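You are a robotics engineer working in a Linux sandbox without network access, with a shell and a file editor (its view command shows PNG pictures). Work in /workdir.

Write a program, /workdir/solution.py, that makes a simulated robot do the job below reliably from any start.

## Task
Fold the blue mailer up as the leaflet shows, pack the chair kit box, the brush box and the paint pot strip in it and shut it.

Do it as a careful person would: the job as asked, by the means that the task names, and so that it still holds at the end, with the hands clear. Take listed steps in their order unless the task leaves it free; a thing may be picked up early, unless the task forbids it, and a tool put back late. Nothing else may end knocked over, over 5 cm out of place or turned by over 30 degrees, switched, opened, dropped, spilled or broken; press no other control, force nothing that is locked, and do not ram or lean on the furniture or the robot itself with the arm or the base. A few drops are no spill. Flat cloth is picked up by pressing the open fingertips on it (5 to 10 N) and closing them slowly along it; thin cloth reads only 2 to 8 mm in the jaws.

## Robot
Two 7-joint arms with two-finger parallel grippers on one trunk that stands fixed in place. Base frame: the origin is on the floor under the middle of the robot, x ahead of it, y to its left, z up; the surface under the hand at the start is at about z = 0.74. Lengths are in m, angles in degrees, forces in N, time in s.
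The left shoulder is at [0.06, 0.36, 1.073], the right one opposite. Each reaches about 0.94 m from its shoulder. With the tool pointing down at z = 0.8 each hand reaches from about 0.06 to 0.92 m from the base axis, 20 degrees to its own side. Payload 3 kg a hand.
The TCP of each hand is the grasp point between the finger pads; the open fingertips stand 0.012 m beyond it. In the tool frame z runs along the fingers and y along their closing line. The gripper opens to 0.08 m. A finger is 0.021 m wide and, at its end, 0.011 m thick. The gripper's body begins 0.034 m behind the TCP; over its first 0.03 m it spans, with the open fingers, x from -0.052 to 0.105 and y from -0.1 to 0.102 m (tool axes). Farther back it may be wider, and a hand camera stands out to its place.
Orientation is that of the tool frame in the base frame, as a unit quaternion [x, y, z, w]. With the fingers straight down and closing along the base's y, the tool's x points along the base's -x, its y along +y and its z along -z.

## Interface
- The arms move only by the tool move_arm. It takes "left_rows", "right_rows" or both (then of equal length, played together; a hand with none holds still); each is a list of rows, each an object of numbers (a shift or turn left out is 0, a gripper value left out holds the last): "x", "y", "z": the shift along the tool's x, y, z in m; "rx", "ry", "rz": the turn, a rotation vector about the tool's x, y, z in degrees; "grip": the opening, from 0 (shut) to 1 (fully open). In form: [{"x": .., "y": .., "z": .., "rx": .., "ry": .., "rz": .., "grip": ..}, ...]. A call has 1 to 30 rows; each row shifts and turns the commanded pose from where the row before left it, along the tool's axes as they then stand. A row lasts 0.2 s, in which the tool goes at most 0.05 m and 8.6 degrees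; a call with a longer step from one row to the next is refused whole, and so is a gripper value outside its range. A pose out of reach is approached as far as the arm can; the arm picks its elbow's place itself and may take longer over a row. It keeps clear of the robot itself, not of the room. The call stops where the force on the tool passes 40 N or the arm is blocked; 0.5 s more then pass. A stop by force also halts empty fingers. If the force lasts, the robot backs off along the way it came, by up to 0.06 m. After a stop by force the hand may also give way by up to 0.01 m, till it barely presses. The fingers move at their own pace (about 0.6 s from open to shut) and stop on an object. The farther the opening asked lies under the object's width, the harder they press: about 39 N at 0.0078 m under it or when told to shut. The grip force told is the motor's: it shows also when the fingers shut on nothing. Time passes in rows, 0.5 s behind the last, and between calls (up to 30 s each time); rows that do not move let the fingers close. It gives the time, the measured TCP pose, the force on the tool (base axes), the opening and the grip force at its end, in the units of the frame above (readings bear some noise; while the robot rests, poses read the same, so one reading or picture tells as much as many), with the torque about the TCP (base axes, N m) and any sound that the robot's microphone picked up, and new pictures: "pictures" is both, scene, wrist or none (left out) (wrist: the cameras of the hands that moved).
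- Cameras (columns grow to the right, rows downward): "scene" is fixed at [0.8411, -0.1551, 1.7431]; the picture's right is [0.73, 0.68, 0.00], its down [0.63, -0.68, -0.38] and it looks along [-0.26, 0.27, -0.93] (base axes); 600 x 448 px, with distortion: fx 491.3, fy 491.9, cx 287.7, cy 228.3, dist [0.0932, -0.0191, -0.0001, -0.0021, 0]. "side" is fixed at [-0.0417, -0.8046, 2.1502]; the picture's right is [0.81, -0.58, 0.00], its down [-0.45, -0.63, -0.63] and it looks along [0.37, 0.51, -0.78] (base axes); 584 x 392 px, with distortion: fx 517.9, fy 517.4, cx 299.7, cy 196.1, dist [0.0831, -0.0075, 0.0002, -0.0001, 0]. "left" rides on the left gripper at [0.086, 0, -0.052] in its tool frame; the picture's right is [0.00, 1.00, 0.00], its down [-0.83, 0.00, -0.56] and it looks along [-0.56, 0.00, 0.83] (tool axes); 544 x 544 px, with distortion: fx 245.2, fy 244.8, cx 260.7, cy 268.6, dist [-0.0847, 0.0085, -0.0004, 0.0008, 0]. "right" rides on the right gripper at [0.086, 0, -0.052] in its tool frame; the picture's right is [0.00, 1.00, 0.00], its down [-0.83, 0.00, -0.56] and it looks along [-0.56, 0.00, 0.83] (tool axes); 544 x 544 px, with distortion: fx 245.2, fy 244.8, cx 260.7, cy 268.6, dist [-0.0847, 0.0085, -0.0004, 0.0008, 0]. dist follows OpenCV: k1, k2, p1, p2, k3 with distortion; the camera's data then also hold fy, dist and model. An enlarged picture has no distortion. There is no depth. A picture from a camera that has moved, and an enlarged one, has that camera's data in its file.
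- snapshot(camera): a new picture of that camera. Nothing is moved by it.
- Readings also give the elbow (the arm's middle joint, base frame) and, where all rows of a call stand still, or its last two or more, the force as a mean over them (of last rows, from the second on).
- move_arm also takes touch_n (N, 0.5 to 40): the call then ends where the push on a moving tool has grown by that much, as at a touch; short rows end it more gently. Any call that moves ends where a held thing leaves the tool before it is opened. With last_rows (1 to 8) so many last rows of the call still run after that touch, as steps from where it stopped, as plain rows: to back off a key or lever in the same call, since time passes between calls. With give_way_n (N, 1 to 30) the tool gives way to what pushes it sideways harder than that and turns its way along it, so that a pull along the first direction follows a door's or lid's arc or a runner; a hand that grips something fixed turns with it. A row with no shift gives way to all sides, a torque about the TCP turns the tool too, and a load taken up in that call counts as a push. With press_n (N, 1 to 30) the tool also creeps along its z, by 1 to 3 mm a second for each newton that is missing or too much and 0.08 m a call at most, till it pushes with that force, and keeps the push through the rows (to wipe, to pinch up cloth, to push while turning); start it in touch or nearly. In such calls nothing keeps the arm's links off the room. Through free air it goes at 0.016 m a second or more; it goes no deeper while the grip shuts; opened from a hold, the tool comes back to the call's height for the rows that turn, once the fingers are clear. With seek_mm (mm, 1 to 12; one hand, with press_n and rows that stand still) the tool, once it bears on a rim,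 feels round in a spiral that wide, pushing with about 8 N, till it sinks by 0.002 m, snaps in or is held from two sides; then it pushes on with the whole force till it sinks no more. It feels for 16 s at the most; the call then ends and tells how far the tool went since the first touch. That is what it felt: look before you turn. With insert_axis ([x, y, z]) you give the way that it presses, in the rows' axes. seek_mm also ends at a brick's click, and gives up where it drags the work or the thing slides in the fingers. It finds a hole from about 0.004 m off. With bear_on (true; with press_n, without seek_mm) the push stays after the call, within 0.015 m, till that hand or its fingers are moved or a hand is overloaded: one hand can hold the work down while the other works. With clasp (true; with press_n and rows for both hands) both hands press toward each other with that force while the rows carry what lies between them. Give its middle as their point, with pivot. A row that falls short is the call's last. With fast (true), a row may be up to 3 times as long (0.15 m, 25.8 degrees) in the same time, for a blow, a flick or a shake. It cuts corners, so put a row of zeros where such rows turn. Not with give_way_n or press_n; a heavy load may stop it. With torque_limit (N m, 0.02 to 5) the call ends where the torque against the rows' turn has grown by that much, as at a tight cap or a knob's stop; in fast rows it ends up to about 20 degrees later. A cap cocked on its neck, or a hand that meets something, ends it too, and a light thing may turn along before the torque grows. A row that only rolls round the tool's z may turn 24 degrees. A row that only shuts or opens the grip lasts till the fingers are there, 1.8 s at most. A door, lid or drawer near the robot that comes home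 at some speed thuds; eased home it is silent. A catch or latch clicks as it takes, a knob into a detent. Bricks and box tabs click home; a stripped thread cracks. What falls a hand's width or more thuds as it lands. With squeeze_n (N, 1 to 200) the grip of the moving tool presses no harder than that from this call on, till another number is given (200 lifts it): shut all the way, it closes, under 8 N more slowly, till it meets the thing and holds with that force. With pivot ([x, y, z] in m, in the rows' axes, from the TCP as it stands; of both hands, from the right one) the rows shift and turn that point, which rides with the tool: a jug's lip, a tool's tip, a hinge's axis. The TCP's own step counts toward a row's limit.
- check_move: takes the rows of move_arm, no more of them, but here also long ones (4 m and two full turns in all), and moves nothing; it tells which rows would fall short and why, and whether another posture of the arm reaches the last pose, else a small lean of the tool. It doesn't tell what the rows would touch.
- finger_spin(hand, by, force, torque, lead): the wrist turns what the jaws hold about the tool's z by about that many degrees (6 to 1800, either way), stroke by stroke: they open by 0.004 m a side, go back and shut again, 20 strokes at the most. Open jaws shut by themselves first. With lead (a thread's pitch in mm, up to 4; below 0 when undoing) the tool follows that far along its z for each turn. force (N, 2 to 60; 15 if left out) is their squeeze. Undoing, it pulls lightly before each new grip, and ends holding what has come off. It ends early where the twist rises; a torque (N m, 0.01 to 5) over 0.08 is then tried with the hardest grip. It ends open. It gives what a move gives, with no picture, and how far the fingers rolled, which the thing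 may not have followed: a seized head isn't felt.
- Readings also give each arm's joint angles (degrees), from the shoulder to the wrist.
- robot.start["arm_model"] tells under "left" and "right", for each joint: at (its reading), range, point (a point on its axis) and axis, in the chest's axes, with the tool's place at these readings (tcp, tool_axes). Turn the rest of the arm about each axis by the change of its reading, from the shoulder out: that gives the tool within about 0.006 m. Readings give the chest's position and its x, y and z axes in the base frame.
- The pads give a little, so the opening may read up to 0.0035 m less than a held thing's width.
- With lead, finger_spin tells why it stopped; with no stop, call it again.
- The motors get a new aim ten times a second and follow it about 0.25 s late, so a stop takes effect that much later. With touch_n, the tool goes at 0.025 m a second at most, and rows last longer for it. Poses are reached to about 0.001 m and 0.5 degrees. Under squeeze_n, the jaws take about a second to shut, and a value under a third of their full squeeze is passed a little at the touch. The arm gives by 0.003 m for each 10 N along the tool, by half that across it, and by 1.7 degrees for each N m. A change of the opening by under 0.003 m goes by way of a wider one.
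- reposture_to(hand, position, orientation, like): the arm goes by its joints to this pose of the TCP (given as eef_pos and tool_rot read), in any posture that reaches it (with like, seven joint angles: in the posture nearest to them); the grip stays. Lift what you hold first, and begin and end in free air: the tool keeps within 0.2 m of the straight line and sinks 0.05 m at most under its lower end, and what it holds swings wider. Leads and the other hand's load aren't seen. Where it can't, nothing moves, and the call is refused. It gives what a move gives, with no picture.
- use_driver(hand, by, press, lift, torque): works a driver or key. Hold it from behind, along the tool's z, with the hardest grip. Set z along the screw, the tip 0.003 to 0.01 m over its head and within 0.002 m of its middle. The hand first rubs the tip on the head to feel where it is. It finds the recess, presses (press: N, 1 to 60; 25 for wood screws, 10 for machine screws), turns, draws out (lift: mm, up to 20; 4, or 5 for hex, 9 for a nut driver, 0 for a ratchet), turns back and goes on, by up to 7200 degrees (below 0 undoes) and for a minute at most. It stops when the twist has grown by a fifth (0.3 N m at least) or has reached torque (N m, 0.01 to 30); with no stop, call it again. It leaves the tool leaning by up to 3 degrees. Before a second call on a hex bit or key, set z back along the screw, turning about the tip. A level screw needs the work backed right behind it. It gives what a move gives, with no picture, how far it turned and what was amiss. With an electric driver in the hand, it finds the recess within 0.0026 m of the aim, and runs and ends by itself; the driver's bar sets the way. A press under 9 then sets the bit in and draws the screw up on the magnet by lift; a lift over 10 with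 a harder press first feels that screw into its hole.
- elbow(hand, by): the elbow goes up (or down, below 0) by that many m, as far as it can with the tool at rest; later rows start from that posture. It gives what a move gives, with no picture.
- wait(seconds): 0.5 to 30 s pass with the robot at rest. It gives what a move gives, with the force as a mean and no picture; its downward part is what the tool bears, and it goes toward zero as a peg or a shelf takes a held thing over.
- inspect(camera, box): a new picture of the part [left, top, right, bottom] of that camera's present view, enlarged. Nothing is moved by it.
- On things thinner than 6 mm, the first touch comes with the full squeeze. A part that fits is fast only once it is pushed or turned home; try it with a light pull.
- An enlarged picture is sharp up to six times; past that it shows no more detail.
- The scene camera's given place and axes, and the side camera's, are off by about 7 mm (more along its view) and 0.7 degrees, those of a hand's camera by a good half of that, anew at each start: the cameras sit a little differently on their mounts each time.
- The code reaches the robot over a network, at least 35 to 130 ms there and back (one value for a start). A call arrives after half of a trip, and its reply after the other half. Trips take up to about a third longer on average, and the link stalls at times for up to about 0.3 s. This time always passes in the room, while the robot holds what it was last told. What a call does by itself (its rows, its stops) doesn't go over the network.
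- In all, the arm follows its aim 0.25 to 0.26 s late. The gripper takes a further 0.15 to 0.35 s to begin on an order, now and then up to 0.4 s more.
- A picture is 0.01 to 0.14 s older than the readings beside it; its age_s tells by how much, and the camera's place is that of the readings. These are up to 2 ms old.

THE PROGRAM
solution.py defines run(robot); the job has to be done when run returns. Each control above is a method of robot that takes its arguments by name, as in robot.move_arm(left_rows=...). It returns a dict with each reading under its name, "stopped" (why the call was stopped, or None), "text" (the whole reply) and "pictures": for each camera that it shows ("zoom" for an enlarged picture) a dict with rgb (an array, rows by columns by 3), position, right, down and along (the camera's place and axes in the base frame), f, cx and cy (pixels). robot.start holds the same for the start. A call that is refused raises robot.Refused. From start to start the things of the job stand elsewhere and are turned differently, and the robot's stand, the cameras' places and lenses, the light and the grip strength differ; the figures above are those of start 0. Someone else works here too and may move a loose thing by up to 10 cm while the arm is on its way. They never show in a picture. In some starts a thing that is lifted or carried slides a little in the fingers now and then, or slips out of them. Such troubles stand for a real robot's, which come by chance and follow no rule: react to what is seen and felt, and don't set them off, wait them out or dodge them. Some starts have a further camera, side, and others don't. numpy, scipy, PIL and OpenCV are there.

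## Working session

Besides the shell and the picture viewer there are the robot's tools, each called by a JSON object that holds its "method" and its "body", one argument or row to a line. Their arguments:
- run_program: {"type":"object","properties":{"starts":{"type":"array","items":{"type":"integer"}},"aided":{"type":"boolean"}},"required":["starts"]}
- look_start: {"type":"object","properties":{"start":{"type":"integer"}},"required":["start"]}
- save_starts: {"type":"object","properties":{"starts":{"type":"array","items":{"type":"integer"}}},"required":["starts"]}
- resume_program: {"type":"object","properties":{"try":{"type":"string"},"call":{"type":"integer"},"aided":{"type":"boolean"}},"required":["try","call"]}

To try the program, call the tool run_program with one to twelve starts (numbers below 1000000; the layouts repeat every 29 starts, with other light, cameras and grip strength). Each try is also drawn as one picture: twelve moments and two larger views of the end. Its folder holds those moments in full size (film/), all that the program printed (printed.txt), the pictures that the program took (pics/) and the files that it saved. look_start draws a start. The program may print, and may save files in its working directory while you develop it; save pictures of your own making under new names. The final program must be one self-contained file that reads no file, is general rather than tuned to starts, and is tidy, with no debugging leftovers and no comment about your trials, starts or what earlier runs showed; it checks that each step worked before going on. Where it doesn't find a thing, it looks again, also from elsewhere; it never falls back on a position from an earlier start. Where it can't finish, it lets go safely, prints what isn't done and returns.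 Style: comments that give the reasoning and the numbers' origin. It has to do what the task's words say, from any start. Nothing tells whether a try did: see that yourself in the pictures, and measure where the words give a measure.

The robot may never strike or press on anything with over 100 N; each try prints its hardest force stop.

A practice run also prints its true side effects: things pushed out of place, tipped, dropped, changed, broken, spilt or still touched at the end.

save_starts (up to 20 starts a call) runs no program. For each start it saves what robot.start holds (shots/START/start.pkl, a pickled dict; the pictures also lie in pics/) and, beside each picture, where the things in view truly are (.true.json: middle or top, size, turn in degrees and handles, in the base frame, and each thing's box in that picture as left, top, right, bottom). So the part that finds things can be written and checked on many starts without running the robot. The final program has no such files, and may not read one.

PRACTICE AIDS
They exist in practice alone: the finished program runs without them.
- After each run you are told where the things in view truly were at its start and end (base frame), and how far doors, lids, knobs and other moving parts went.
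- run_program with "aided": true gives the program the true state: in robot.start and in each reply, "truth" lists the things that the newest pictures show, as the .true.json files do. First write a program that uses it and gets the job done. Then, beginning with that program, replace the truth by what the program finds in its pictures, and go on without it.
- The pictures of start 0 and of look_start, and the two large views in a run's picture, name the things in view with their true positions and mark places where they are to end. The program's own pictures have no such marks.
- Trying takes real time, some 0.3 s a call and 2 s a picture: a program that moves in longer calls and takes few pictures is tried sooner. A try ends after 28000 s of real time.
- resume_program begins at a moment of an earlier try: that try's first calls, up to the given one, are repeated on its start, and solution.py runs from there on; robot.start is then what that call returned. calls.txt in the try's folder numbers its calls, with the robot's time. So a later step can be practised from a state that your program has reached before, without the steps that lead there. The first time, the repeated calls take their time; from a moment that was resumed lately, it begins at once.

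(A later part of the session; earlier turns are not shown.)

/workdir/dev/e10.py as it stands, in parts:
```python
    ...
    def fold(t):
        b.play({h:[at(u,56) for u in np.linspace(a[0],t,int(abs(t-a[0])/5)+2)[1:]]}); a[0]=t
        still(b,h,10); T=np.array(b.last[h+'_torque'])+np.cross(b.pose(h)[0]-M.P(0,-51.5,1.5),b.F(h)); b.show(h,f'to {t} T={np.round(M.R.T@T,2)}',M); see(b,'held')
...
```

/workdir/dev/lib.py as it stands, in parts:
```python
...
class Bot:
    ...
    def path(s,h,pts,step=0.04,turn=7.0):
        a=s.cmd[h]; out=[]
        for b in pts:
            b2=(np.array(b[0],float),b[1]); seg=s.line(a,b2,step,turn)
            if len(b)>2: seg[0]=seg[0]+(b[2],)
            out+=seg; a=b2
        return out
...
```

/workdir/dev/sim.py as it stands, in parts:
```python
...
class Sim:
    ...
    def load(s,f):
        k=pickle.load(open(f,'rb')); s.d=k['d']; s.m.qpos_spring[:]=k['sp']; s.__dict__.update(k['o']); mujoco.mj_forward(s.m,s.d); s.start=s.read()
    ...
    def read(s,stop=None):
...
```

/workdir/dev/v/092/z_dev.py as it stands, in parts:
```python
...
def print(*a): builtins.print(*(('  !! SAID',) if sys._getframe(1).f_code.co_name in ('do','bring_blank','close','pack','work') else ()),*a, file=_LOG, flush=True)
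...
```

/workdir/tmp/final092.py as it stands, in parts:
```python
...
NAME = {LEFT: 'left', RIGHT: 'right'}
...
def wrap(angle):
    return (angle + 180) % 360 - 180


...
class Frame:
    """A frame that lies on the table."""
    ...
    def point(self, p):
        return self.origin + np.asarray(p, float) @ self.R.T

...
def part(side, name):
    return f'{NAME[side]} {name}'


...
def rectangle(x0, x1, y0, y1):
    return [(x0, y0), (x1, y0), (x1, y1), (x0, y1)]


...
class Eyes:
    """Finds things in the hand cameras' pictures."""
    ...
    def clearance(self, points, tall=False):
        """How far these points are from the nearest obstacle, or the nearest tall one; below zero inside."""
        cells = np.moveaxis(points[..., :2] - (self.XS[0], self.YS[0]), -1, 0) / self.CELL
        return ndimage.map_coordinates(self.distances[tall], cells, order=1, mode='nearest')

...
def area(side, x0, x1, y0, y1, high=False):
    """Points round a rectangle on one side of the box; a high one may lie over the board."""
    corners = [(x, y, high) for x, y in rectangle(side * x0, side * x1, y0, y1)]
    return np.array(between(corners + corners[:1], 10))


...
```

```bash
cd /workdir; cat dev/src/c_eyes.py; cat dev/src/b_card.py | head -90; cat dev/build dev/sm dev/final
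```

```text
class Eyes:
    """Finds things in the hand cameras' pictures."""

    XS, YS, CELL = np.arange(200.0, 1150.0, 4.0), np.arange(-700.0, 800.0, 4.0), 4.0     # the map of the table

    def __init__(self, arms):
        self.arms, self.card = arms, Card()
        self.mounts = {side: np.zeros(6) for side in NAME}
        self.white, self.distances, self.board = {}, None, None

    def shoot(self, sides):
        arms = self.arms
        views = [View(arms.call('snapshot', camera=NAME[side])['pictures'][NAME[side]], side, self.mounts,
                      arm_balls(arms, side, True) + arm_balls(arms, -side, False)) for side in sides]
        for view in views:       # a camera's first picture shows mostly table
            self.white.setdefault(view.side, view.white)
        return views

    # ------------------------------------------------------------------- fitting the model

    def matches(self, views, state, band):
        """For each view: rim points, their places, the way across the edge and where the edge was found."""
        found = []
        for view in views:
            which, local, pixels, way = self.card.edges(view, state)
            offset, ok = find_edges(view, pixels, way, band)
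            found.append((which[ok], local[ok], way[ok], ((pixels * way).sum(1) + offset)[ok]))
        return found

    def misses(self, views, found, state, mounts):
        panels = self.card.panels(state)
        return np.concatenate([
            (view.project(self.card.points(panels, which, local), mounts[view.side]) * way).sum(1) - at
            for view, (which, local, way, at) in zip(views, found)])

    def settle(self, views, state, prior, spread, bands, calibrate=False):
        """Gauss-Newton steps that lay the model's edges on the pictures', searching ever nearer.

        Only numbers with a spread are moved.  With calibrate the cameras' mounts are fitted too.
        """
        count = len(state)
        guess = np.r_[state, self.mounts[LEFT], self.mounts[RIGHT]]
        prior = np.r_[prior, np.zeros(12)]
        spread = np.r_[spread, np.tile([3, 3, 3, 0.4, 0.4, 0.4], 2) * calibrate]     # as the robot's description says
        free = np.flatnonzero(spread)

        def misses(v):
            return self.misses(views, found, v[:count], {LEFT: v[count:count + 6], RIGHT: v[count + 6:]})

        for band in bands:
            found = self.matches(views, guess[:count], band)
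            miss = misses(guess)
            slopes = np.array([(misses(guess + 0.1 * (np.arange(len(guess)) == k)) - miss) / 0.1 for k in free]).T
            step, noise = np.zeros(len(free)), band / 2
            for _ in range(3):       # strays are weighed down
                weight = 1 / (noise ** 2 + 4 * (miss + slopes @ step) ** 2)
                step = -np.linalg.solve(slopes.T @ (weight[:, None] * slopes) + np.diag(spread[free] ** -2.0),
                                        slopes.T @ (weight * miss) + (guess - prior)[free] / spread[free] ** 2)
            guess[free] += step
            self.mounts.update({LEFT: guess[count:count + 6].copy(), RIGHT: guess[count + 6:].copy()})
        return guess[:count]

    def merit(self, views, state, band=1.5):
        """How well the state explains the pictures, and the share of its edges that are found."""
        merit, hits = 0.0, []
        for view in views:
            cover = self.card.cover(view, state)
            merit += (view.seen[cover] * np.sign(view.blue[cover] - BLUE)).sum() / 40
            _, _, pixels, way = self.card.edges(view, state)
            hits += list(find_edges(view, pixels, way, band)[1])
        return merit + 2 * sum(hits) - len(hits), sum(hits) / max(len(hits), 40)

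    # ----------------------------------------------------------------------- the flat blank

    def lay_out(self, views, images, z):
        """The mean of the images on the table's map, and where any view shows it."""
        seen = [view.flatten(view.seen, self.XS, self.YS, z) > 0.99 for view in views]
        total = sum(view.flatten(image, self.XS, self.YS, z) * s for view, image, s in zip(views, images, seen))
        return total / np.maximum(sum(seen), 1), sum(seen) > 0

    def search_blank(self, views):
        """Tries the blank's shape at every place and turn on the map."""
        blue, _ = self.lay_out(views, [np.sign(view.blue - BLUE) for view in views], 3)
        best, half = (-np.inf,), 80
        blue = np.pad(blue.astype(np.float32), half)
        for yaw in range(0, 360, 4):
            shape = np.zeros((2 * half + 1,) * 2, np.uint8)
            for outline in (self.card.corners - MIDDLE) @ rot(Z, yaw).T / self.CELL + half:
                cv2.fillConvexPoly(shape, outline[:, 1::-1].round().astype(np.int32), 1)
            rimmed = 2.0 * shape.astype(np.float32) - cv2.dilate(shape, np.ones((13, 13)))
            score = cv2.matchTemplate(blue, rimmed, cv2.TM_CCORR)
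            i, j = np.unravel_index(score.argmax(), score.shape)
            best = max(best, (score[i, j], self.XS[i], self.YS[j], yaw))
        return about_middle(*best[1:])

    def fit_blank(self, views, guess, fold, calibrate=False):
        """The frame of the blank, flat or nearly so; None if the pictures do not all show it at one place."""
        angles = np.array(list(fold.values()))
        spread = np.r_[50, 50, 20, 8 * (angles != 0)]
        for frame in (guess, None):
            frame = frame or self.search_blank(views)
            state = np.r_[frame.x, frame.y, frame.yaw, angles]
            state = self.settle(views, state, state, spread, (12, 8, 6, 6, 4, 2, 1.5, 1.5), calibrate)
            if min(self.merit([view], state)[1] for view in views) > 0.55:
                return Frame(state[0], state[1], wrap(state[2]))
        return None

    def look_round(self, frame, azimuths, heights):
        """Pictures of the blank from both hands."""
        middle = ROOM.local(frame.point(MIDDLE))
        self.arms.together({side: [viewpoint(side, middle, azimuth, 230, height).opened(80)]
                            for side, azimuth, height in zip(NAME, azimuths, heights)}, frame=ROOM)
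        return self.shoot(NAME)

    def look_down(self, x):
        self.arms.together({side: [Pose((x, 30 - side * 200, 350), axes(-Z, Y), 80)] for side in NAME}, frame=ROOM)
        return self.shoot(NAME)

    def find_blank(self, guess, fold):
        for azimuths in ((130, -130), (100, -150), (155, -100)):
            views = self.look_round(guess, azimuths, (300, 300))
            blank = self.fit_blank(views, guess, fold)
            if blank:
                return blank
            guess = self.search_blank(self.look_down(520))
        raise Trouble('the blank is not to be seen')

    def blank_still_at(self, blank, fold):
        views = self.shoot(NAME)
        state = np.r_[blank.x, blank.y, blank.yaw, list(fold.values())]
        fit = self.settle(views, state, state, np.r_[20, 20, 10, np.zeros(len(FLAT))], (12, 8, 4, 3))
        return self.merit(views, fit)[1] > 0.4 and np.linalg.norm((fit - state)[:3] * (1, 1, 3)) < 6

    # ------------------------------------------------------------------------------ the box

    def scan(self, views, state, tries):
        """Each try is {place in the state: values}; of all their combinations the best one is kept."""
        for grid in tries:
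            states = np.tile(state, (1 + np.prod([len(values) for values in grid.values()]), 1))
            states[1:, list(grid)] = list(itertools.product(*grid.values()))
            state = max(states, key=lambda s: self.merit(views, s, 3.5)[0] - 0.2 * abs(s - state).sum())
        return state

    def fit_box(self, sides, box, folds, loose):
        """The box's frame and the angles of the creases that may have moved; None if the model does not fit.

        The fit starts from each of the folds.  The loose creases may be at any angle that card rests at.
        """
        views, names, best = self.shoot(sides), list(FLAT), (-np.inf,)

        def angles(*creases, step=8):
            return {3 + names.index(name): np.arange(-96 if name == 'lid' else -16, 101, step) for name in creases}

        for shift, turn in ((0, 0), (24, 8), (120, 40)):     # ever farther from where it should be
            spread = np.r_[15, 15, 15, [25 if name in loose else 8 if name in SPINE else 2 for name in names]]
            tries = [angles(name) for name in names if name in loose]
            if shift:
                slide = np.linspace(-1, 1, 9)
                tries = [{0: box.x + shift * slide, 1: box.y + shift * slide}, {2: box.yaw + turn * slide},
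                         angles('back wall', 'lid', step=14), angles('lid', 'tuck flap', step=14)] + tries
            for fold in folds:
                start = state = np.r_[box.x, box.y, box.yaw, [fold[name] for name in names]]
                for bands in ((12, 8, 6, 4) if shift else (8, 6, 4), (4, 3, 2, 1.5, 1.5)):
                    state = self.scan(views, state, tries)
                    state = self.settle(views, state, np.where(spread > 8, state, start), spread, bands)
                best = max(best, (*self.merit(views, state), list(state)))
            _, share, state = best
            if share > 0.57:     # a good fit finds 0.6 of a shut box's edges, 0.9 of an open one's
                return Frame(*state[:3]), {name: state[3 + k] for k, name in enumerate(names) if spread[3 + k] > 2}
            loose = (*loose, *SPINE)
        return None

    # --------------------------------------------------------------------------- the things

    def match_thing(self, views, name, near, within, top, yaws, cell):
        """The best (score, x, y, yaw) for the thing's patches, each with a rim of another colour."""
        half, rim = int(75 / cell), 4.0
        xs, ys = (middle + cell * np.arange(-half - within // cell, half + within // cell + 1) for middle in near)
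        grid = cell * np.stack(np.meshgrid(*[np.arange(-half, half + 1)] * 2, indexing='ij'), -1)
        seen, maps, best = [view.flatten(view.seen, xs, ys, top) for view in views], [], (-np.inf,)
        for colour, *_, depth in PATCHES[name]:
            # What is coloured both on the level of a box's top and on that of its foot is its footprint.
            masks = [view.coloured(colour, self.white[view.side], 0.5 * (depth > 0)) for view in views]
            masks = [np.minimum(view.flatten(mask, xs, ys, top), view.flatten(mask, xs, ys, top - depth))
                     for view, mask in zip(views, masks)]
            maps.append(sum(s * (2 * mask - 1) for s, mask in zip(seen, masks)) / np.maximum(sum(seen), 1))
        for yaw in yaws:
            score, local = 0.0, grid @ rot(Z, yaw)[:2, :2]
            for (_, place, length, width, _), shown in zip(PATCHES[name], maps):
                out = (abs(local - (place, 0)) - (length / 2, width / 2)).max(2)
                inner = np.clip(0.5 - out / cell, 0, 1)
                outer = np.clip(0.5 - (out - rim) / cell, 0, 1) - inner
                inner *= np.where(out > -rim, 1, 0.3)        # the print is in the middle
                shape = (inner / inner.sum() - outer / outer.sum()) / 2 / len(maps)
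                score = score + cv2.matchTemplate(shown, shape.astype(np.float32), cv2.TM_CCORR)
            i, j = np.unravel_index(score.argmax(), score.shape)
            best = max(best, (score[i, j], xs[i + half], ys[j + half], yaw))
        return best

    def find_thing(self, views, name, near, within, top):
        """The frame of the thing whose top is that high, or None.  What is not the thing scores 0.2 at most."""
        yaws = range(0, 360 if len(PATCHES[name]) > 1 else 180, 6)
        _, x, y, yaw = self.match_thing(views, name, near, within, top, yaws, 3.0)
        score, x, y, yaw = self.match_thing(views, name, (x, y), 6, top, yaw + np.arange(-5, 6), 1.0)
        return Frame(x, y, yaw) if score > 0.3 else None

    def slide_in_jaws(self, name, middle, R):
        """How far the held thing's top is from that middle along x of these axes, which points toward the camera.

        Only its near end counts: the far one is seen so flat that an error in height would pass for one in length.
        """
        view, = self.shoot([RIGHT])
        xs, slides = np.arange(10.0, 95.0), np.arange(-25.0, 26.0)
        score = -0.1 * abs(slides)       # in doubt it has not slid
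        for colour, place, length, width, depth in PATCHES[name]:
            spots = np.array([[(x, y * width, -depth) for y in np.linspace(-0.4, 0.4, 9)] for x in xs])
            shown = sample(view.coloured(colour, self.white[RIGHT], 0), view.project(middle + spots @ R.T)).mean(1)
            inside = abs(xs - np.add.outer((place, -place), slides)[..., None]) < length / 2     # either way round
            score = score + inside @ (shown - shown.mean())
        return slides[score.max(0).argmax()]

    def top_at(self, thing):
        """The height of the top of a thing that lies there: on the board, or beside it."""
        return THING_HEIGHT + BOARD_HEIGHT * (abs(self.board.local(thing.origin)[:2]) < BOARD_HALF).all()

    # --------------------------------------------------------------------------- the table

    def find_table_edge(self, views):
        """The x at which the bright table top begins: the farthest strong step that runs along y."""
        xs, ys, found = np.arange(250.0, 680.0), np.arange(-350.0, 550.0, 5.0), []
        for view in views:
            light = np.log(view.flatten(view.rgb.min(2), xs, ys, 0) + 0.05)
            plain = view.flatten(view.seen * (view.blue < BLUE), xs, ys, 0) > 0.99
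            usable = plain[6:] & plain[:-6]
            step = ((light[6:] - light[:-6]).clip(-0.5, 0.5) * usable).sum(1) / np.maximum(usable.sum(1), 40)
            if step.max() > 0.2:
                last = np.flatnonzero(step > 0.5 * step.max())[-1]
                near = slice(max(last - 7, 0), last + 2)
                found.append(np.average(xs[3:-3][near], weights=step[near].clip(0) ** 2))
        return float(np.median(found)) if len(found) > 1 else None

    def find_obstacles(self, views, blank, edge):
        """Maps whatever on the table is coloured or has sharp edges, apart from the blank."""
        busy = []
        for view in views:
            light = np.log(view.rgb.mean(2) + 0.05)
            busy.append(((ndimage.gaussian_gradient_magnitude(light, 1.0) > 0.03)
                         | (np.ptp(view.rgb, axis=2) > 0.2 * view.rgb.max(2))).astype(np.float32))
        share, _ = self.lay_out(views, busy, 0)
        taken = (share > 0.45) & (self.XS[:, None] > edge + 10)
        card = np.zeros(taken.shape, np.uint8)
        for outline in (blank.point(self.card.corners)[..., :2] - (self.XS[0], self.YS[0])) / self.CELL:
            cv2.fillConvexPoly(card, outline[:, ::-1].round().astype(np.int32), 1)
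        taken &= ~ndimage.binary_dilation(card, iterations=4)
        blobs, _ = ndimage.label(ndimage.binary_closing(taken, iterations=2))
        taken = (np.bincount(blobs.ravel()) > 40)[blobs] & (blobs > 0)
        taken = ndimage.binary_fill_holes(taken)
        # The board and its things, within 180 of the red box, are low enough for a hand's body to pass over.
        tall = taken & (np.hypot(self.XS[:, None] - self.board.x, self.YS - self.board.y) > 180)
        self.distances = [self.CELL * (ndimage.distance_transform_edt(~cells) - ndimage.distance_transform_edt(cells))
                          for cells in (taken, tall)]

    def clearance(self, points, tall=False):
        """How far these points are from the nearest obstacle, or the nearest tall one; below zero inside."""
        cells = np.moveaxis(points[..., :2] - (self.XS[0], self.YS[0]), -1, 0) / self.CELL
        return ndimage.map_coordinates(self.distances[tall], cells, order=1, mode='nearest')

    def survey(self):
        """The table's edge and the blank's frame.  Three views a hand also tell how its camera sits."""
        for x in (500, 580, 440):
            views = self.look_down(x)
            guess = self.search_blank(views)
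            views += self.look_round(guess, (100, -150), (330, 270)) + self.look_round(guess, (155, -85), (270, 330))
            blank = self.fit_blank(views, guess, FLAT, calibrate=True)
            edge = blank and self.find_table_edge(views)
            self.board = self.find_thing(views, 'brush box', (620, -100), 400, BOARD_HEIGHT + THING_HEIGHT)
            if edge and self.board:      # the brush box lies in the board's middle
                self.find_obstacles(views, blank, edge)
                return edge, blank
            self.mounts.update({side: np.zeros(6) for side in NAME})
        raise Trouble('the blank, the brush box or the edge of the table is not to be seen')

# ---------------------------------------------------------------------------------- the card
# The die-cut as measured in enlarged pictures.  The card is 3 thick and creased at mid depth.

HALF_CARD = 1.5
HALF_WIDTH, HALF_DEPTH = 88.2, 51.5          # of the floor panel
FRONT_HEIGHT, BACK_HEIGHT, LID_LENGTH = 65.5, 67.1, 99.5
EAR_CREASE, WING_CREASE = 85.0, 77.2         # their distance from the middle
MIDDLE = np.array([0.0, 47.0, 0.0])          # about the blank's centre of area
END = {FRONT: 'front', BACK: 'back'}


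def part(side, name):
    return f'{NAME[side]} {name}'


def ear(side, end):
    return part(side, END[end] + ' ear')


def side_wall(side):
    return tuple(part(side, name) for name in ('outer wall', 'wall top', 'inner wall'))


def rectangle(x0, x1, y0, y1):
    return [(x0, y0), (x1, y0), (x1, y1), (x0, y1)]


def cut_panels():
    """name: (parent, way from the crease to the free edge, the crease's distance that way, outline)."""
    tuck = [(72.5, 218.1), (72.5, 259), (69.6, 270), (61.5, 278), (50.5, 281)]
    flap = [(85, 54.3), (127, 54.3), (132, 59), (132, 101), (107, 114.5), (85, 116)]
    wing = [(77.2, 121.7), (86.7, 122.5), (96.4, 125.8), (105.6, 131.1), (115.8, 140), (125.6, 150.3),
            (135, 163), (135, 191), (77.2, 212.2)]
    panels = {'floor': (None, Y, 0, rectangle(-88.2, 88.2, -51.5, 51.5)),
              'front wall': ('floor', -Y, 51.5, rectangle(-85, 85, -117, -51.5)),
              'back wall': ('floor', Y, 51.5, rectangle(-85, 85, 51.5, 118.6)),
              'lid': ('back wall', Y, 118.6, rectangle(-77.5, 77.5, 118.6, 218.1)),
              'tuck flap': ('lid', Y, 218.1, tuck + [(-x, y) for x, y in tuck[::-1]])}
    for side in NAME:
        for name, parent, crease, outline in (
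                ('front ear', 'front wall', 85, [(x, -y) for x, y in flap]),
                ('back ear', 'back wall', 85, flap),
                ('lid wing', 'lid', 77.2, wing),
                ('outer wall', 'floor', 88.2, rectangle(88.2, 155.3, -52.7, 52.7)),
                ('wall top', part(side, 'outer wall'), 155.3, rectangle(155.3, 162.2, -48.7, 48.7)),
                ('inner wall', part(side, 'wall top'), 162.2,
                 [(162.2, -48.5), (226.5, -45.6), (226.5, 45.6), (162.2, 48.5)])):
            panels[part(side, name)] = (parent, side * X, crease, [(side * x, y) for x, y in outline])
    return panels


PANELS = cut_panels()
SPINE = ('front wall', 'back wall', 'lid', 'tuck flap')      # these creases shift a little in any step
FLAT = {name: 0.0 for name in PANELS if name != 'floor'}


def outline_points(spacing):
    """Points along the edges of all panels of the flat blank."""
    points = []
    for _, _, _, outline in PANELS.values():
        for a, b in zip(np.array(outline, float), np.roll(outline, -1, axis=0)):
            points += list(np.linspace(a, b, int(np.linalg.norm(b - a) / spacing) + 1, endpoint=False))
    return np.array(points)


def on_lid(back, lid, along, off=0.0):
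    """(y, z) of the point that lies along the lid from its crease and off its inner face."""
    c, s = cs(back + lid)
    return np.array([HALF_DEPTH + BACK_HEIGHT * cs(back)[0] + along * c - off * s,
                     HALF_CARD + BACK_HEIGHT * cs(back)[1] + along * s + off * c])


# The things to pack, with length and width.  Side by side they are wider than the box, so they
# are stacked, the widest first.
THINGS = {'chair kit box': (112, 52), 'brush box': (125, 32), 'paint pot strip': (108, 22)}
THING_HEIGHT = 16.0
BOARD_HALF, BOARD_HEIGHT = (75.0, 125.0), 12.0       # the board that they lie on
# Their coloured patches: colour, place along the thing, length, width, and how far down it reaches.
PATCHES = {'chair kit box': [('tan', 0, 112, 52, THING_HEIGHT)], 'brush box': [('red', 0, 125, 32, THING_HEIGHT)],
           'paint pot strip': [(colour, 21.6 * (k - 2), 12, 12, 0)
                               for k, colour in enumerate(('red', 'yellow', 'green', 'blue', 'black'))]}
# Least and greatest (hue, saturation, brightness against the table's).
COLOURS = {'red': ((-25, 0.22, 0.1), (16, 1, 9)), 'tan': ((22, 0.1, 0.1), (95, 0.8, 9)),
           'yellow': ((38, 0.25, 0.5), (75, 1, 9)), 'green': ((90, 0.15, 0.3), (170, 1, 9)),
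           'blue': ((200, 0.35, 0.5), (245, 1, 9)), 'black': ((-60, 0, 0), (300, 0.4, 0.5))}
#!/bin/bash
# build [truth|vision] [main.py]
cd /workdir/dev/src; cat a_base.py b_card.py c_vision.py c_eyes.py $([ "$1" = truth ] && echo c_truth.py || echo c_spy.py) d_plan.py e_job.py z_dev.py $2 > /workdir/solution.py; python3 /workdir/dev/lint.py /workdir/solution.py; python3 -m py_compile /workdir/solution.py
#!/bin/bash
# summary of the runs with this number prefix
for d in /workdir/runs/$1_*; do echo "== $(basename $d)"; grep -E "!!|FAIL|${2:-NOTHING}" $d/log.txt | grep -v -E "heard: (a )?click|is folded|as much as was asked|!! stopped in row [0-9] \(.*left the tool" | sed -E 's/ [A-Z]+=-?[01]( |$)/ /g; s/ \(the readings are.*one//; s/approached as far as the arm can//' | cut -c1-${3:-170}; done
#!/bin/bash
# builds the tidy single file
cd /workdir/dev/src; python3 - <<'P'
import re
parts=[open(f+'.py').read().strip('\n') for f in 'a_base b_card c_vision c_eyes d_plan e_job'.split()]
s='\n\n\n'.join(parts)+'\n'
s=re.sub(r'\n{4,}','\n\n\n',s)
s=re.sub(r'([^\n])\n\n(# -{8,})',r'\1\n\n\n\2',s)
open('/workdir/solution.py','w').write(s)
P
python3 /workdir/dev/lint.py /workdir/solution.py 1; python3 -m py_compile /workdir/solution.py; wc /workdir/solution.py
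```

```bash
cd /workdir; ls runs/093_start68 | head -30; grep -n "raise_side\|LOOK\|make_room\|SURVEY" runs/093_start68/log.txt | sed -n 1,70p | cut -c1-220
```

```text
calls.txt
dist.pkl
err.npy
film
film.png
log.txt
look001_look_down.pkl
look002_look_round.pkl
look003_look_round.pkl
look004_blank_still_at.pkl
look005_look_round.pkl
look006_fit_box.pkl
look007_fit_box.pkl
look008_fit_box.pkl
look009_fit_box.pkl
look010_fit_box.pkl
look011_fit_box.pkl
look012_fit_box.pkl
look013_fit_box.pkl
look014_fit_box.pkl
look015_fit_box.pkl
look016_fit_box.pkl
pics
printed.txt
solution.py
states.pkl
2:LOOK 1 look_down:  | 528 199 -50.0
4:LOOK 2 look_round:  | 528 199 -50.0
6:LOOK 3 look_round:  | 528 199 -50.0
8:SURVEY edge 396 at 529 200 -50 board 615 -126 68
11:LOOK 4 blank_still_at:  | 528 199 -50.0
19:LOOK 5 look_round:  | 478 243 -89.0
52:LOOK 6 fit_box: BW=49 FW=79 | 496 242 -89.0
65:LOOK 7 fit_box: BW=61 FW=79 L=-43 | 495 242 -89.0
89:LOOK 8 fit_box: FW=86 LFE=-15 RFE=-15 | 497 243 -88.0
97:#98 make_room L[-58.3,-51.6,58.1] F[1,1,0] g2.8 q[5,13,-1,151,69,32,-149]
98:#99 make_room L[-57.8,-53.0,58.6] F[0,-1,-1] g2.8 q[5,16,-1,145,65,34,-145]
109:LOOK 9 fit_box: BW=48 FW=90 LFE=-15 RBE=81 RFE=84 | 529 233 -90.0
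111:#111 make_room L[-57.7,-50.3,59.2] F[-1,0,0] g2.8 q[5,17,-1,144,62,35,-142]
112:#112 make_room L[-57.0,-50.0,59.1] F[0,0,0] g2.8 q[10,15,4,148,61,34,-144]
115:#115 raise_side R[263.4,-28.2,58.0] F[0,-1,0] g0.0 q[16,17,14,150,122,39,12]
116:#116 raise_side L[-58.6,-37.2,108.7] F[0,1,0] g2.8 q[10,7,3,149,54,37,-137]
117:#117 raise_side R[198.4,-0.2,85.3] F[3,0,-1] g0.0 q[19,19,17,140,120,32,21]
118:#118 raise_side L[-57.2,-51.9,59.4] F[-3,1,2] g2.9 q[9,14,5,149,64,33,-148] R[165.9,-21.8,87.1] F[1,1,-1] g0.0 q[22,20,19,138,126,29,19]
121:#121 raise_side R[92.0,-12.4,102.6] F[1,0,0] g0.0 q[26,26,21,126,124,22,25]
122:#122 raise_side R[64.4,-13.2,81.7] F[-1,1,4] g0.0 q[29,31,20,120,126,21,23]
123:#123 raise_side R[227.4,-11.9,150.2] F[0,0,0] g0.0 q[16,4,18,149,111,33,33]
124:#124 raise_side R[239.6,-19.0,230.2] F[0,0,1] g0.0 q[17,-13,23,153,49,27,10]
126:LOOK 10 fit_box: BW=54 FW=90 LFE=-15 RBE=81 RFE=85 ROW=44 | 475 159 -102.0
128:#127 make_room L[-57.0,-54.0,58.6] F[1,-1,1] g2.8 q[9,14,6,149,66,31,-151]
129:#128 make_room L[-55.7,-54.0,58.7] F[0,0,0] g2.8 q[9,14,7,150,74,28,-152]
136:LOOK 11 fit_box: LFE=-15 RBE=81 RFE=84 RIW=16 ROW=44 RWT=34 | 480 164 -96.0
143:LOOK 12 fit_box: BW=89 FW=86 LFE=-15 L=-27 RBE=84 RIW=16 TF=79 | 473 164 -96.0
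188:LOOK 13 fit_box: LFE=-15 L=-45 RBE=90 RFE=89 RIW=86 ROW=90 RWT=94 TF=44 | 478 162 -96.0
196:#193 make_room R[58.7,-52.1,58.5] F[0,0,0] g2.7 q[64,32,-9,120,91,18,-112]
197:#194 make_room R[59.0,-52.7,58.4] F[0,0,1] g2.7 q[58,35,-13,115,79,27,-113]
209:LOOK 14 fit_box: BW=84 FW=90 LBE=77 LFE=84 L=-50 RBE=89 RFE=90 RIW=86 ROW=90 RWT=94 | 547 138 -90.0
211:#207 raise_side L[-263.7,-29.9,56.1] F[-1,0,0] g0.2 q[-12,29,-7,128,58,63,24]
212:#208 raise_side R[58.8,-16.1,96.1] F[-1,0,-1] g2.7 q[49,40,-16,100,60,61,-87]
213:#209 raise_side L[-199.7,-5.1,82.8] F[-3,0,0] g0.2 q[-8,25,-3,129,62,60,29]
214:#210 raise_side L[-166.6,-21.9,87.9] F[-2,-1,0] g0.2 q[-6,22,-1,134,66,58,29] R[58.2,-50.9,58.4] F[1,0,-1] g2.7 q[57,35,-12,115,79,27,-113]
217:#213 raise_side L[-92.1,-12.2,103.6] F[-1,1,0] g0.2 q[-1,20,3,134,71,53,33]
218:#214 raise_side L[-65.4,-11.3,81.8] F[0,0,6] g0.2 q[1,24,5,132,75,50,31]
219:#215 raise_side L[-224.6,-13.5,150.3] F[0,0,-1] g0.2 q[-10,15,-5,132,56,66,35]
220:#216 raise_side L[-239.1,-19.8,230.4] F[0,0,0] g0.2 q[-7,-2,-2,138,31,53,-31]
222:LOOK 15 fit_box: BW=84 FW=90 LBE=80 LFE=85 L=-54 RBE=89 RFE=90 RIW=86 ROW=90 RWT=94 | 549 138 -90.0
268:LOOK 16 fit_box: LFE=89 LIW=86 LOW=90 LWT=93 RFE=89 RIW=86 ROW=90 RWT=94 TF=43 | 550 138 -90.0
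```

```bash
cd /workdir; cat > tmp/om.py <<'E'
import pickle,numpy as np,cv2,sys,re
src=open('/workdir/tmp/final092.py').read(); exec(src)
run=sys.argv[1]
d=pickle.load(open(f'/workdir/runs/{run}/dist.pkl','rb'))
XS,YS=Eyes.XS,Eyes.YS
img=np.zeros((len(XS),len(YS),3),np.uint8)+255
img[d[0]<0]=(180,180,180); img[d[1]<0]=(120,120,220)
k=3; img=cv2.resize(img,None,fx=k,fy=k,interpolation=cv2.INTER_NEAREST)
def P(p): return (int((p[1]-YS[0])/4*k),int((p[0]-XS[0])/4*k))
import glob
for f in sorted(glob.glob(f'/workdir/runs/{run}/look*.pkl')):
    o=pickle.load(open(f,'rb')); T=o['truth']
    for n,t in T.items():
        if 'board' in n:
            print(f.split('/')[-1],n,np.round(np.array(t['centre'])*1000),t['yaw'],t.get('size'))
            F=Frame(t['centre'][0]*1000,t['centre'][1]*1000,t['yaw']); s=np.array(t['size'])*500
            cv2.polylines(img,[np.array([P(F.point((x,y,0))) for x,y in rectangle(-s[0],s[0],-s[1],s[1])])],True,(0,140,0),1)
B=Frame(*map(float,sys.argv[2:5]))
cv2.polylines(img,[np.array([P(B.point((x,y,0))) for x,y in rectangle(-88,88,-51,51)])],True,(255,0,0),1)
cv2.polylines(img,[np.array([P(B.point((x,y,0))) for x,y in rectangle(90,305,-90,40)])],True,(255,0,255),1)
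cv2.imwrite('/workdir/tmp/om.png',img[::-1,::-1])
E
python3 tmp/om.py 093_start68 475 159 -102; sed -n 108,126p runs/093_start68/log.txt | cut -c1-200; sed -n 110,118p runs/093_start68/calls.txt | cut -c1-200
```

```text
look001_look_down.pkl packing board [ 614. -126.  746.] -112.0 [0.15, 0.25, 0.012]
#109 look R[135.8,16.6,316.1] F[0,1,1] g79.7 q[19,18,25,101,-2,54,-32]
LOOK 9 fit_box: BW=48 FW=90 LFE=-15 RBE=81 RFE=84 | 529 233 -90.0
FIT 1s 530 234 -90.2 err [ 0.6  0.6 -0.2] FW=92(90) BW=47(48) L=-50 TF=45 RFE=83(84) RBE=80(81)
#111 make_room L[-57.7,-50.3,59.2] F[-1,0,0] g2.8 q[5,17,-1,144,62,35,-142]
#112 make_room L[-57.0,-50.0,59.1] F[0,0,0] g2.8 q[10,15,4,148,61,34,-144]
#113 bear_down L[-57.1,-49.9,57.8] F[0,-1,5] g2.8 q[10,15,4,148,61,34,-144]
#114 bear_down L[-57.0,-49.5,57.8] F[1,-1,9] g2.8 q[10,15,4,148,61,34,-144]
#115 raise_side R[263.4,-28.2,58.0] F[0,-1,0] g0.0 q[16,17,14,150,122,39,12]
#116 raise_side L[-58.6,-37.2,108.7] F[0,1,0] g2.8 q[10,7,3,149,54,37,-137]
#117 raise_side R[198.4,-0.2,85.3] F[3,0,-1] g0.0 q[19,19,17,140,120,32,21]
#118 raise_side L[-57.2,-51.9,59.4] F[-3,1,2] g2.9 q[9,14,5,149,64,33,-148] R[165.9,-21.8,87.1] F[1,1,-1] g0.0 q[22,20,19,138,126,29,19]
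#119 bear_down L[-57.7,-51.7,58.3] F[-2,0,2] g2.9 q[8,15,5,149,64,33,-149]
#120 bear_down L[-57.6,-51.8,58.1] F[-2,-1,10] g2.9 q[9,15,5,149,65,33,-149]
#121 raise_side R[92.0,-12.4,102.6] F[1,0,0] g0.0 q[26,26,21,126,124,22,25]
#122 raise_side R[64.4,-13.2,81.7] F[-1,1,4] g0.0 q[29,31,20,120,126,21,23]
#123 raise_side R[227.4,-11.9,150.2] F[0,0,0] g0.0 q[16,4,18,149,111,33,33]
#124 raise_side R[239.6,-19.0,230.2] F[0,0,1] g0.0 q[17,-13,23,153,49,27,10]
#125 look R[139.9,-21.8,295.6] F[-1,0,0] g79.4 q[17,-8,30,138,9,33,-11]
LOOK 10 fit_box: BW=54 FW=90 LFE=-15 RBE=81 RFE=85 ROW=44 | 475 159 -102.0
110 218.1 s snapshot
111 220.4 s move_arm
112 222.4 s move_arm
113 223.7 s move_arm
114 224.9 s move_arm
115 231.4 s move_arm
116 233.5 s move_arm
117 236.9 s move_arm
118 239.0 s move_arm
```

View /workdir/tmp/om.png

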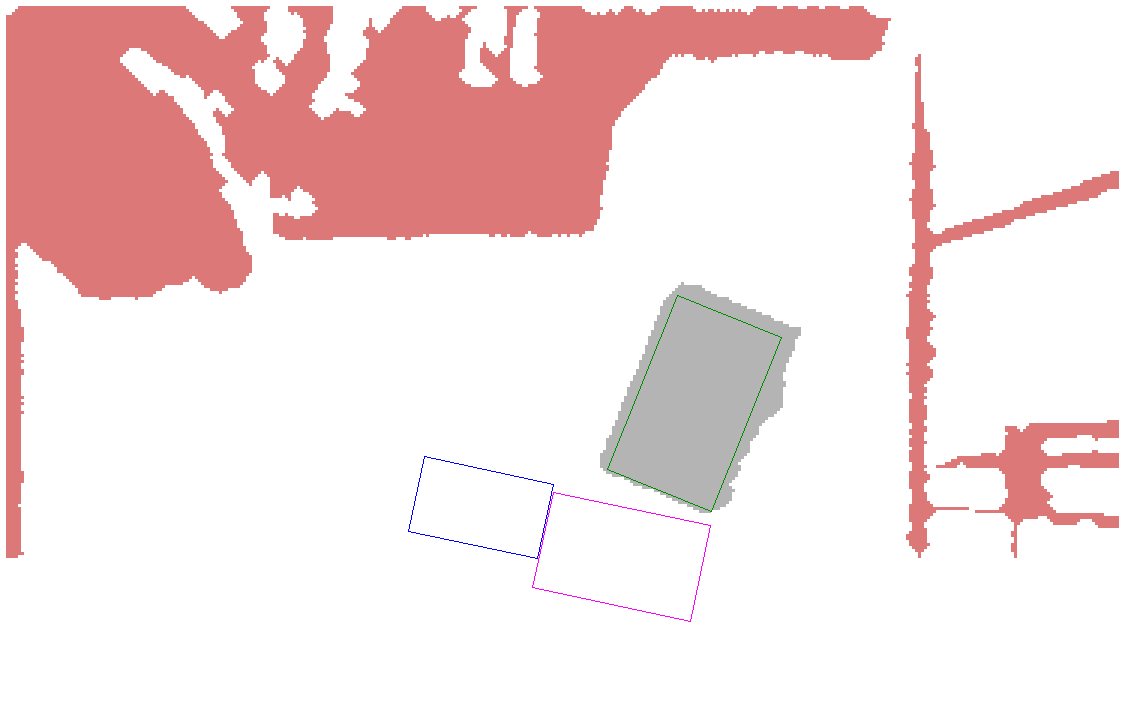

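```bash
cd /workdir; cat > tmp/mr.py <<'E'
import pickle,numpy as np,cv2,sys,re,glob,os
src=open('/workdir/tmp/final092.py').read(); exec(src)
def states(run):
    f=open(f'{run}/states.pkl','rb'); o={}
    while True:
        try: k,b=pickle.load(f)
        except Exception: return o
        o[k]=b
def get(b):
    j=pickle.loads(b)[2]; fr=j['arms'][2]['frame'][2]
    return Frame(fr['x'],fr['y'],fr['yaw']),j['fold']
R=[]
for run in sorted(glob.glob('/workdir/runs/07[5-7]_*')+glob.glob('/workdir/runs/087_*')+glob.glob('/workdir/runs/093_*')):
    if not os.path.exists(run+'/dist.pkl'): continue
    e=object.__new__(Eyes); e.distances=pickle.load(open(run+'/dist.pkl','rb'))
    if e.distances is None: continue
    S=states(run); L=[int(m) for m in re.findall(r'#(\d+) make_room',open(run+'/log.txt').read())]
    out=[]
    for n in L:
        if n-1 in L: continue
        try: (a,fold),(b,_)=get(S[n-1]),get(S[n])
        except Exception as x: continue
        pts=np.vstack([area(side,0,228 if fold[part(side,'outer wall')]<20 else 135,-60,60) for side in NAME])[:,:3]*(1,1,0)
        c=[e.clearance(Frame(a.x+t*(b.x-a.x),a.y+t*(b.y-a.y),a.yaw+t*wrap(b.yaw-a.yaw)).point(pts)).min() for t in np.linspace(0,1,15)]
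        R.append((run,n,a,b,fold))
        if min(c)<min(c[0],c[-1],8)-2 : out.append(f'#{n} ({a.x:.0f},{a.y:.0f},{a.yaw:.0f})->({b.x:.0f},{b.y:.0f},{b.yaw:.0f}) {c[0]:.0f}/{min(c):.0f}/{c[-1]:.0f}')
    s=int(run.split('start')[1]); print(run.split('/')[-1],'L',s%29,len(L),out)
E
python3 tmp/mr.py; python3 - <<'E'
import pickle,numpy as np,glob
for f in sorted(glob.glob('/workdir/runs/093_start68/look*.pkl')):
    o=pickle.load(open(f,'rb')); T=o['truth']
    print(f[-24:],[(n,np.round(np.array(t['centre'])*1000).tolist(),t['yaw']) for n,t in T.items() if 'box' in n or 'board' in n])
E
```

```text
075_start35 L 6 12 []
075_start37 L 8 12 ['#49 (449,130,-91)->(484,172,-90) -6/-9/9']
075_start40 L 11 10 ['#134 (564,228,-90)->(562,184,-102) 24/-10/6']
075_start53 L 24 10 []
075_start54 L 25 2 []
075_start56 L 27 0 []
076_start29 L 0 8 []
076_start30 L 1 10 []
076_start31 L 2 10 []
076_start32 L 3 0 []
076_start33 L 4 12 []
076_start34 L 5 0 []
076_start36 L 7 8 []
076_start38 L 9 8 []
076_start39 L 10 10 ['#109 (535,237,-89)->(474,160,-102) 13/-26/8']
076_start41 L 12 0 []
076_start42 L 13 8 []
076_start85 L 27 6 []
077_start32 L 3 0 []
077_start42 L 13 8 []
077_start43 L 14 8 []
077_start44 L 15 0 []
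077_start45 L 16 8 []
077_start46 L 17 12 ['#100 (474,208,-89)->(539,232,-90) 8/-4/8']
077_start47 L 18 8 ['#128 (542,202,-88)->(518,130,-102) 16/-23/10']
077_start48 L 19 12 []
077_start49 L 20 4 []
077_start50 L 21 12 []
077_start51 L 22 10 []
077_start52 L 23 8 ['#63 (497,131,-90)->(540,148,-90) 1/-3/8']
087_start57 L 28 12 ['#65 (547,208,-90)->(512,190,-90) 3/-5/8', '#125 (543,217,-90)->(518,148,-102) 13/2/11']
087_start59 L 1 10 []
087_start64 L 6 8 []
087_start69 L 11 12 []
087_start70 L 12 0 []
087_start72 L 14 10 []
087_start73 L 15 0 []
087_start76 L 18 8 ['#121 (544,204,-88)->(517,130,-102) 18/-22/10']
093_start68 L 10 8 ['#111 (530,234,-90)->(475,160,-102) 10/-26/9']
093_start74 L 16 8 []
093_start82 L 24 10 []
093_start87 L 0 6 []
68/look001_look_down.pkl [('chair kit box', [535.0, -94.0, 760.0], -112.0), ('brush box', [614.0, -126.0, 760.0], -112.0), ('packing board', [614.0, -126.0, 746.0], -112.0)]
8/look002_look_round.pkl [('chair kit box', [535.0, -94.0, 760.0], -112.0), ('brush box', [614.0, -126.0, 760.0], -112.0)]
8/look003_look_round.pkl [('chair kit box', [535.0, -94.0, 760.0], -112.0), ('brush box', [614.0, -126.0, 760.0], -112.0)]
ok004_blank_still_at.pkl [('chair kit box', [535.0, -94.0, 760.0], -112.0), ('brush box', [614.0, -126.0, 760.0], -112.0)]
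8/look005_look_round.pkl [('chair kit box', [535.0, -94.0, 760.0], -112.0), ('brush box', [614.0, -126.0, 760.0], -112.0)]
rt68/look006_fit_box.pkl [('chair kit box', [535.0, -94.0, 760.0], -112.0), ('brush box', [614.0, -126.0, 760.0], -112.0)]
rt68/look007_fit_box.pkl [('chair kit box', [535.0, -94.0, 760.0], -112.0), ('brush box', [614.0, -126.0, 760.0], -112.0)]
rt68/look008_fit_box.pkl [('chair kit box', [535.0, -94.0, 760.0], -112.0), ('brush box', [614.0, -126.0, 760.0], -112.0)]
rt68/look009_fit_box.pkl [('chair kit box', [535.0, -94.0, 760.0], -112.0), ('brush box', [614.0, -126.0, 760.0], -112.0)]
rt68/look010_fit_box.pkl [('chair kit box', [513.0, -147.0, 760.0], -99.0), ('brush box', [596.0, -158.0, 760.0], -97.0)]
rt68/look011_fit_box.pkl [('chair kit box', [513.0, -147.0, 760.0], -99.0), ('brush box', [596.0, -158.0, 760.0], -97.0)]
rt68/look012_fit_box.pkl [('chair kit box', [513.0, -147.0, 760.0], -99.0), ('brush box', [596.0, -158.0, 760.0], -97.0)]
rt68/look013_fit_box.pkl [('chair kit box', [513.0, -147.0, 760.0], -99.0), ('brush box', [596.0, -158.0, 760.0], -97.0)]
rt68/look014_fit_box.pkl [('chair kit box', [513.0, -147.0, 760.0], -99.0), ('brush box', [596.0, -158.0, 760.0], -97.0)]
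rt68/look015_fit_box.pkl [('chair kit box', [513.0, -147.0, 760.0], -99.0), ('brush box', [596.0, -158.0, 760.0], -97.0)]
rt68/look016_fit_box.pkl [('chair kit box', [513.0, -147.0, 760.0], -99.0), ('brush box', [596.0, -158.0, 760.0], -97.0)]
```

```bash
cd /workdir; for s in 87 74; do echo == $s; awk '/#14[0-9] |#15[0-9] |#16[0-9] |#17[0-9] /{p=1} /#185 /{p=0} p' runs/093_start$s/log.txt | sed -E 's/ q\[[^]]*\]//g' | grep -v "^FIT" | cut -c1-150 | sed -n 1,62p; done
```

```text
== 87
#141 roll_in R[81.7,-3.5,55.5] F[2,1,3] g40.3
SEE g22/2 BW=91 FW=85 RBE=90 RFE=90 RIW=37 ROW=90 RWT=80 | 521 132 -84.0
#143 roll_in R[74.8,-3.9,42.7] F[2,-1,2] g32.6
SEE g23/1 BW=91 FW=86 RBE=90 RFE=90 RIW=50 ROW=90 RWT=98 | 521 131 -84.0
#145 press_home R[74.8,-4.0,38.9] F[0,2,2] g32.5
SEE g23/1 BW=91 FW=86 RBE=90 RFE=90 RIW=52 ROW=90 RWT=98 | 521 131 -84.0
#147 press_home R[74.7,-4.4,34.3] F[4,-5,16] g32.5
SEE g23/2 BW=91 FW=86 RBE=90 RFE=90 RIW=55 ROW=90 RWT=98 | 521 131 -84.0
#149 press_home R[77.3,-4.7,35.7] F[2,0,-1] g27.1
SEE g23/2 BW=91 FW=86 RBE=90 RFE=90 RIW=60 ROW=90 RWT=98 | 520 131 -84.0
#151 press_home R[80.7,-5.1,37.6] F[2,-1,0] g23.6
SEE g23/7 BW=91 FW=86 RBE=89 RFE=89 RIW=66 ROW=89 RWT=96 | 520 129 -84.0
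#153 press_home R[82.6,-3.7,38.3] F[-2,-1,-1] g20.5
SEE g23/13 BW=91 FW=86 RBE=90 RFE=89 RIW=79 ROW=90 RWT=86 | 521 129 -83.0
#155 press_home R[84.9,-3.8,39.5] F[-1,0,1] g17.4
SEE g22/16 BW=91 FW=86 RBE=90 RFE=89 RIW=90 ROW=90 RWT=79 | 521 128 -83.0
#157 press_home R[85.0,-3.9,39.4] F[-1,1,1] g17.3
SEE g23/16 BW=91 FW=86 RBE=90 RFE=89 RIW=90 ROW=90 RWT=79 | 521 128 -83.0
#159 press_home R[85.0,-4.5,39.3] F[0,1,2] g17.7
SEE g23/6 BW=91 FW=86 RBE=90 RFE=89 RIW=91 ROW=90 RWT=78 | 521 128 -83.0
#161 press_home R[84.5,-3.9,37.9] F[0,1,6] g17.6
SEE g23/6 BW=91 FW=86 RBE=90 RFE=90 RIW=92 ROW=90 RWT=78 | 521 128 -83.0
#163 press_home R[84.5,-4.1,36.5] F[-1,-2,14] g17.9
SEE g23/6 BW=91 FW=86 RBE=90 RFE=90 RIW=92 ROW=90 RWT=77 | 521 129 -83.0
#165 press_home R[83.7,-2.3,34.1] F[0,2,22] g18.8
SEE g23/6 BW=91 FW=86 RBE=90 RFE=90 RIW=92 ROW=90 RWT=78 | 522 129 -83.0
#167 press_home R[83.3,-3.3,37.0] F[1,1,2] g28.4
SEE g23/0 BW=91 FW=86 RBE=89 RFE=89 RIW=90 ROW=89 RWT=79 | 521 130 -83.0
#169 press_home R[83.5,-2.7,36.1] F[1,-2,6] g28.4
SEE g23/0 BW=91 FW=86 RBE=89 RFE=89 RIW=89 ROW=89 RWT=80 | 521 130 -83.0
#171 press_home R[83.1,-2.3,34.6] F[7,-9,28] g28.4
SEE g23/0 BW=91 FW=86 RBE=89 RFE=89 RIW=89 ROW=89 RWT=80 | 521 130 -83.0
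#173 roll_side R[85.1,-3.6,36.1] F[1,0,4] g80.1
SEE g23/0 BW=91 FW=86 RBE=89 RFE=89 RIW=59 ROW=88 RWT=83 | 521 130 -83.0
#175 roll_side R[115.7,-6.9,178.0] F[-1,0,-1] g80.1
SEE g23/0 BW=92 RBE=87 RFE=85 RIW=53 ROW=51 RWT=57 | 522 128 -83.0
#177 swing L[-62.9,127.3,185.0] F[0,0,1] g2.6
#178 drop_tuck L[-62.7,126.9,184.5] F[0,0,0] g64.4
#179 drop_tuck L[-239.9,-19.6,228.6] F[0,-1,0] g64.4
#180 look L[-140.2,-21.8,295.9] F[0,0,0] g80.2 R[138.9,-21.7,294.4] F[0,0,0] g80.1
#181 look L[-140.2,-22.1,295.9] F[0,1,-1] g80.2
LOOK 13 fit_box: LFE=-13 L=-42 RBE=78 RFE=85 RIW=53 ROW=51 RWT=57 | 508 135 -79.0
#184 hold L[-77.3,-56.2,92.3] F[1,-1,0] g47.9
== 74
#141 roll_in R[75.3,-3.7,41.4] F[0,0,0] g30.1
SEE g23/2 BW=91 FW=85 RBE=90 RFE=90 RIW=57 ROW=90 RWT=96 | 519 130 -84.0
#143 press_home R[74.7,-4.0,35.9] F[-2,-1,0] g32.3
SEE g23/2 BW=91 FW=86 RBE=89 RFE=89 RIW=56 ROW=89 RWT=97 | 519 129 -84.0
#145 press_home R[75.4,-2.9,34.2] F[6,-4,15] g31.9
SEE g23/0 BW=91 FW=86 RBE=90 RFE=91 RIW=60 ROW=90 RWT=96 | 520 131 -84.0
#147 press_home R[77.1,-5.5,35.9] F[0,-1,-1] g27.0
SEE g23/1 BW=91 FW=86 RBE=89 RFE=89 RIW=62 ROW=89 RWT=97 | 518 130 -85.0
#149 press_home R[79.3,-4.6,37.4] F[0,0,-1] g23.2
SEE g23/8 BW=91 FW=86 RBE=89 RFE=89 RIW=68 ROW=89 RWT=94 | 519 129 -84.0
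#151 press_home R[82.6,-3.8,38.6] F[-3,0,2] g20.4
SEE g23/14 BW=91 FW=86 RBE=89 RFE=89 RIW=78 ROW=89 RWT=87 | 520 127 -84.0
#153 press_home R[85.2,-3.5,39.5] F[-1,-1,3] g14.7
SEE g23/15 BW=91 FW=86 RBE=89 RFE=89 RIW=99 ROW=89 RWT=74 | 520 127 -84.0
#155 press_home R[85.3,-3.5,39.5] F[-1,0,4] g13.8
SEE g23/14 BW=91 FW=86 RBE=90 RFE=89 RIW=100 ROW=90 RWT=73 | 520 127 -84.0
#157 press_home R[85.3,-3.8,39.0] F[-1,0,4] g13.9
SEE g23/5 BW=91 FW=86 RBE=89 RFE=89 RIW=101 ROW=90 RWT=73 | 520 127 -84.0
#159 press_home R[85.1,-3.6,38.3] F[-1,1,4] g13.9
SEE g23/4 BW=91 FW=86 RBE=89 RFE=89 RIW=101 ROW=90 RWT=72 | 520 128 -84.0
#161 press_home R[84.6,-3.2,36.0] F[-3,2,14] g14.3
SEE g23/6 BW=91 FW=86 RBE=89 RFE=89 RIW=101 ROW=90 RWT=72 | 520 128 -84.0
#163 press_home R[83.9,-0.3,34.3] F[-2,7,24] g15.0
SEE g24/7 BW=91 FW=86 RBE=89 RFE=89 RIW=101 ROW=90 RWT=73 | 522 129 -84.0
#165 press_home R[84.7,-0.1,37.2] F[-2,0,2] g28.7
SEE g23/0 BW=91 FW=86 RBE=89 RFE=89 RIW=101 ROW=90 RWT=72 | 521 128 -84.0
#167 press_home R[85.0,0.0,36.8] F[2,-2,6] g28.7
SEE g23/0 BW=91 FW=86 RBE=89 RFE=89 RIW=100 ROW=90 RWT=73 | 522 128 -84.0
#169 press_home R[83.9,0.9,34.3] F[4,-5,28] g28.7
SEE g24/0 BW=91 FW=86 RBE=90 RFE=90 RIW=101 ROW=90 RWT=72 | 522 129 -83.0
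#171 roll_side R[84.9,-0.1,36.6] F[-2,2,6] g79.7
SEE g23/0 BW=91 FW=86 RBE=89 RFE=89 RIW=100 ROW=89 RWT=73 | 521 129 -84.0
#173 roll_side R[114.7,-5.9,177.6] F[0,0,-1] g79.7
SEE g23/0 BW=91 RBE=89 RFE=89 RIW=100 ROW=89 RWT=73 | 521 128 -84.0
#175 swing L[-60.1,129.2,184.6] F[-1,1,0] g2.5
#176 drop_tuck L[-59.9,129.0,184.6] F[0,0,-1] g64.5
#177 drop_tuck L[-239.4,-19.8,230.2] F[-1,0,0] g64.5
#178 look L[-139.4,-21.4,295.2] F[-1,-1,1] g79.7 R[139.2,-22.1,295.2] F[0,1,-1] g79.7
#179 look L[-139.3,-21.6,295.4] F[0,0,0] g79.7
LOOK 13 fit_box: LFE=-13 L=-43 RBE=79 RFE=85 RIW=59 ROW=50 RWT=55 | 515 133 -80.0
#182 hold L[-77.3,-55.7,92.4] F[0,1,0] g48.0
#183 hold L[-58.9,-55.0,59.2] F[0,-1,0] g48.0
#184 hold L[-58.7,-54.6,58.7] F[0,1,1] g2.7
```

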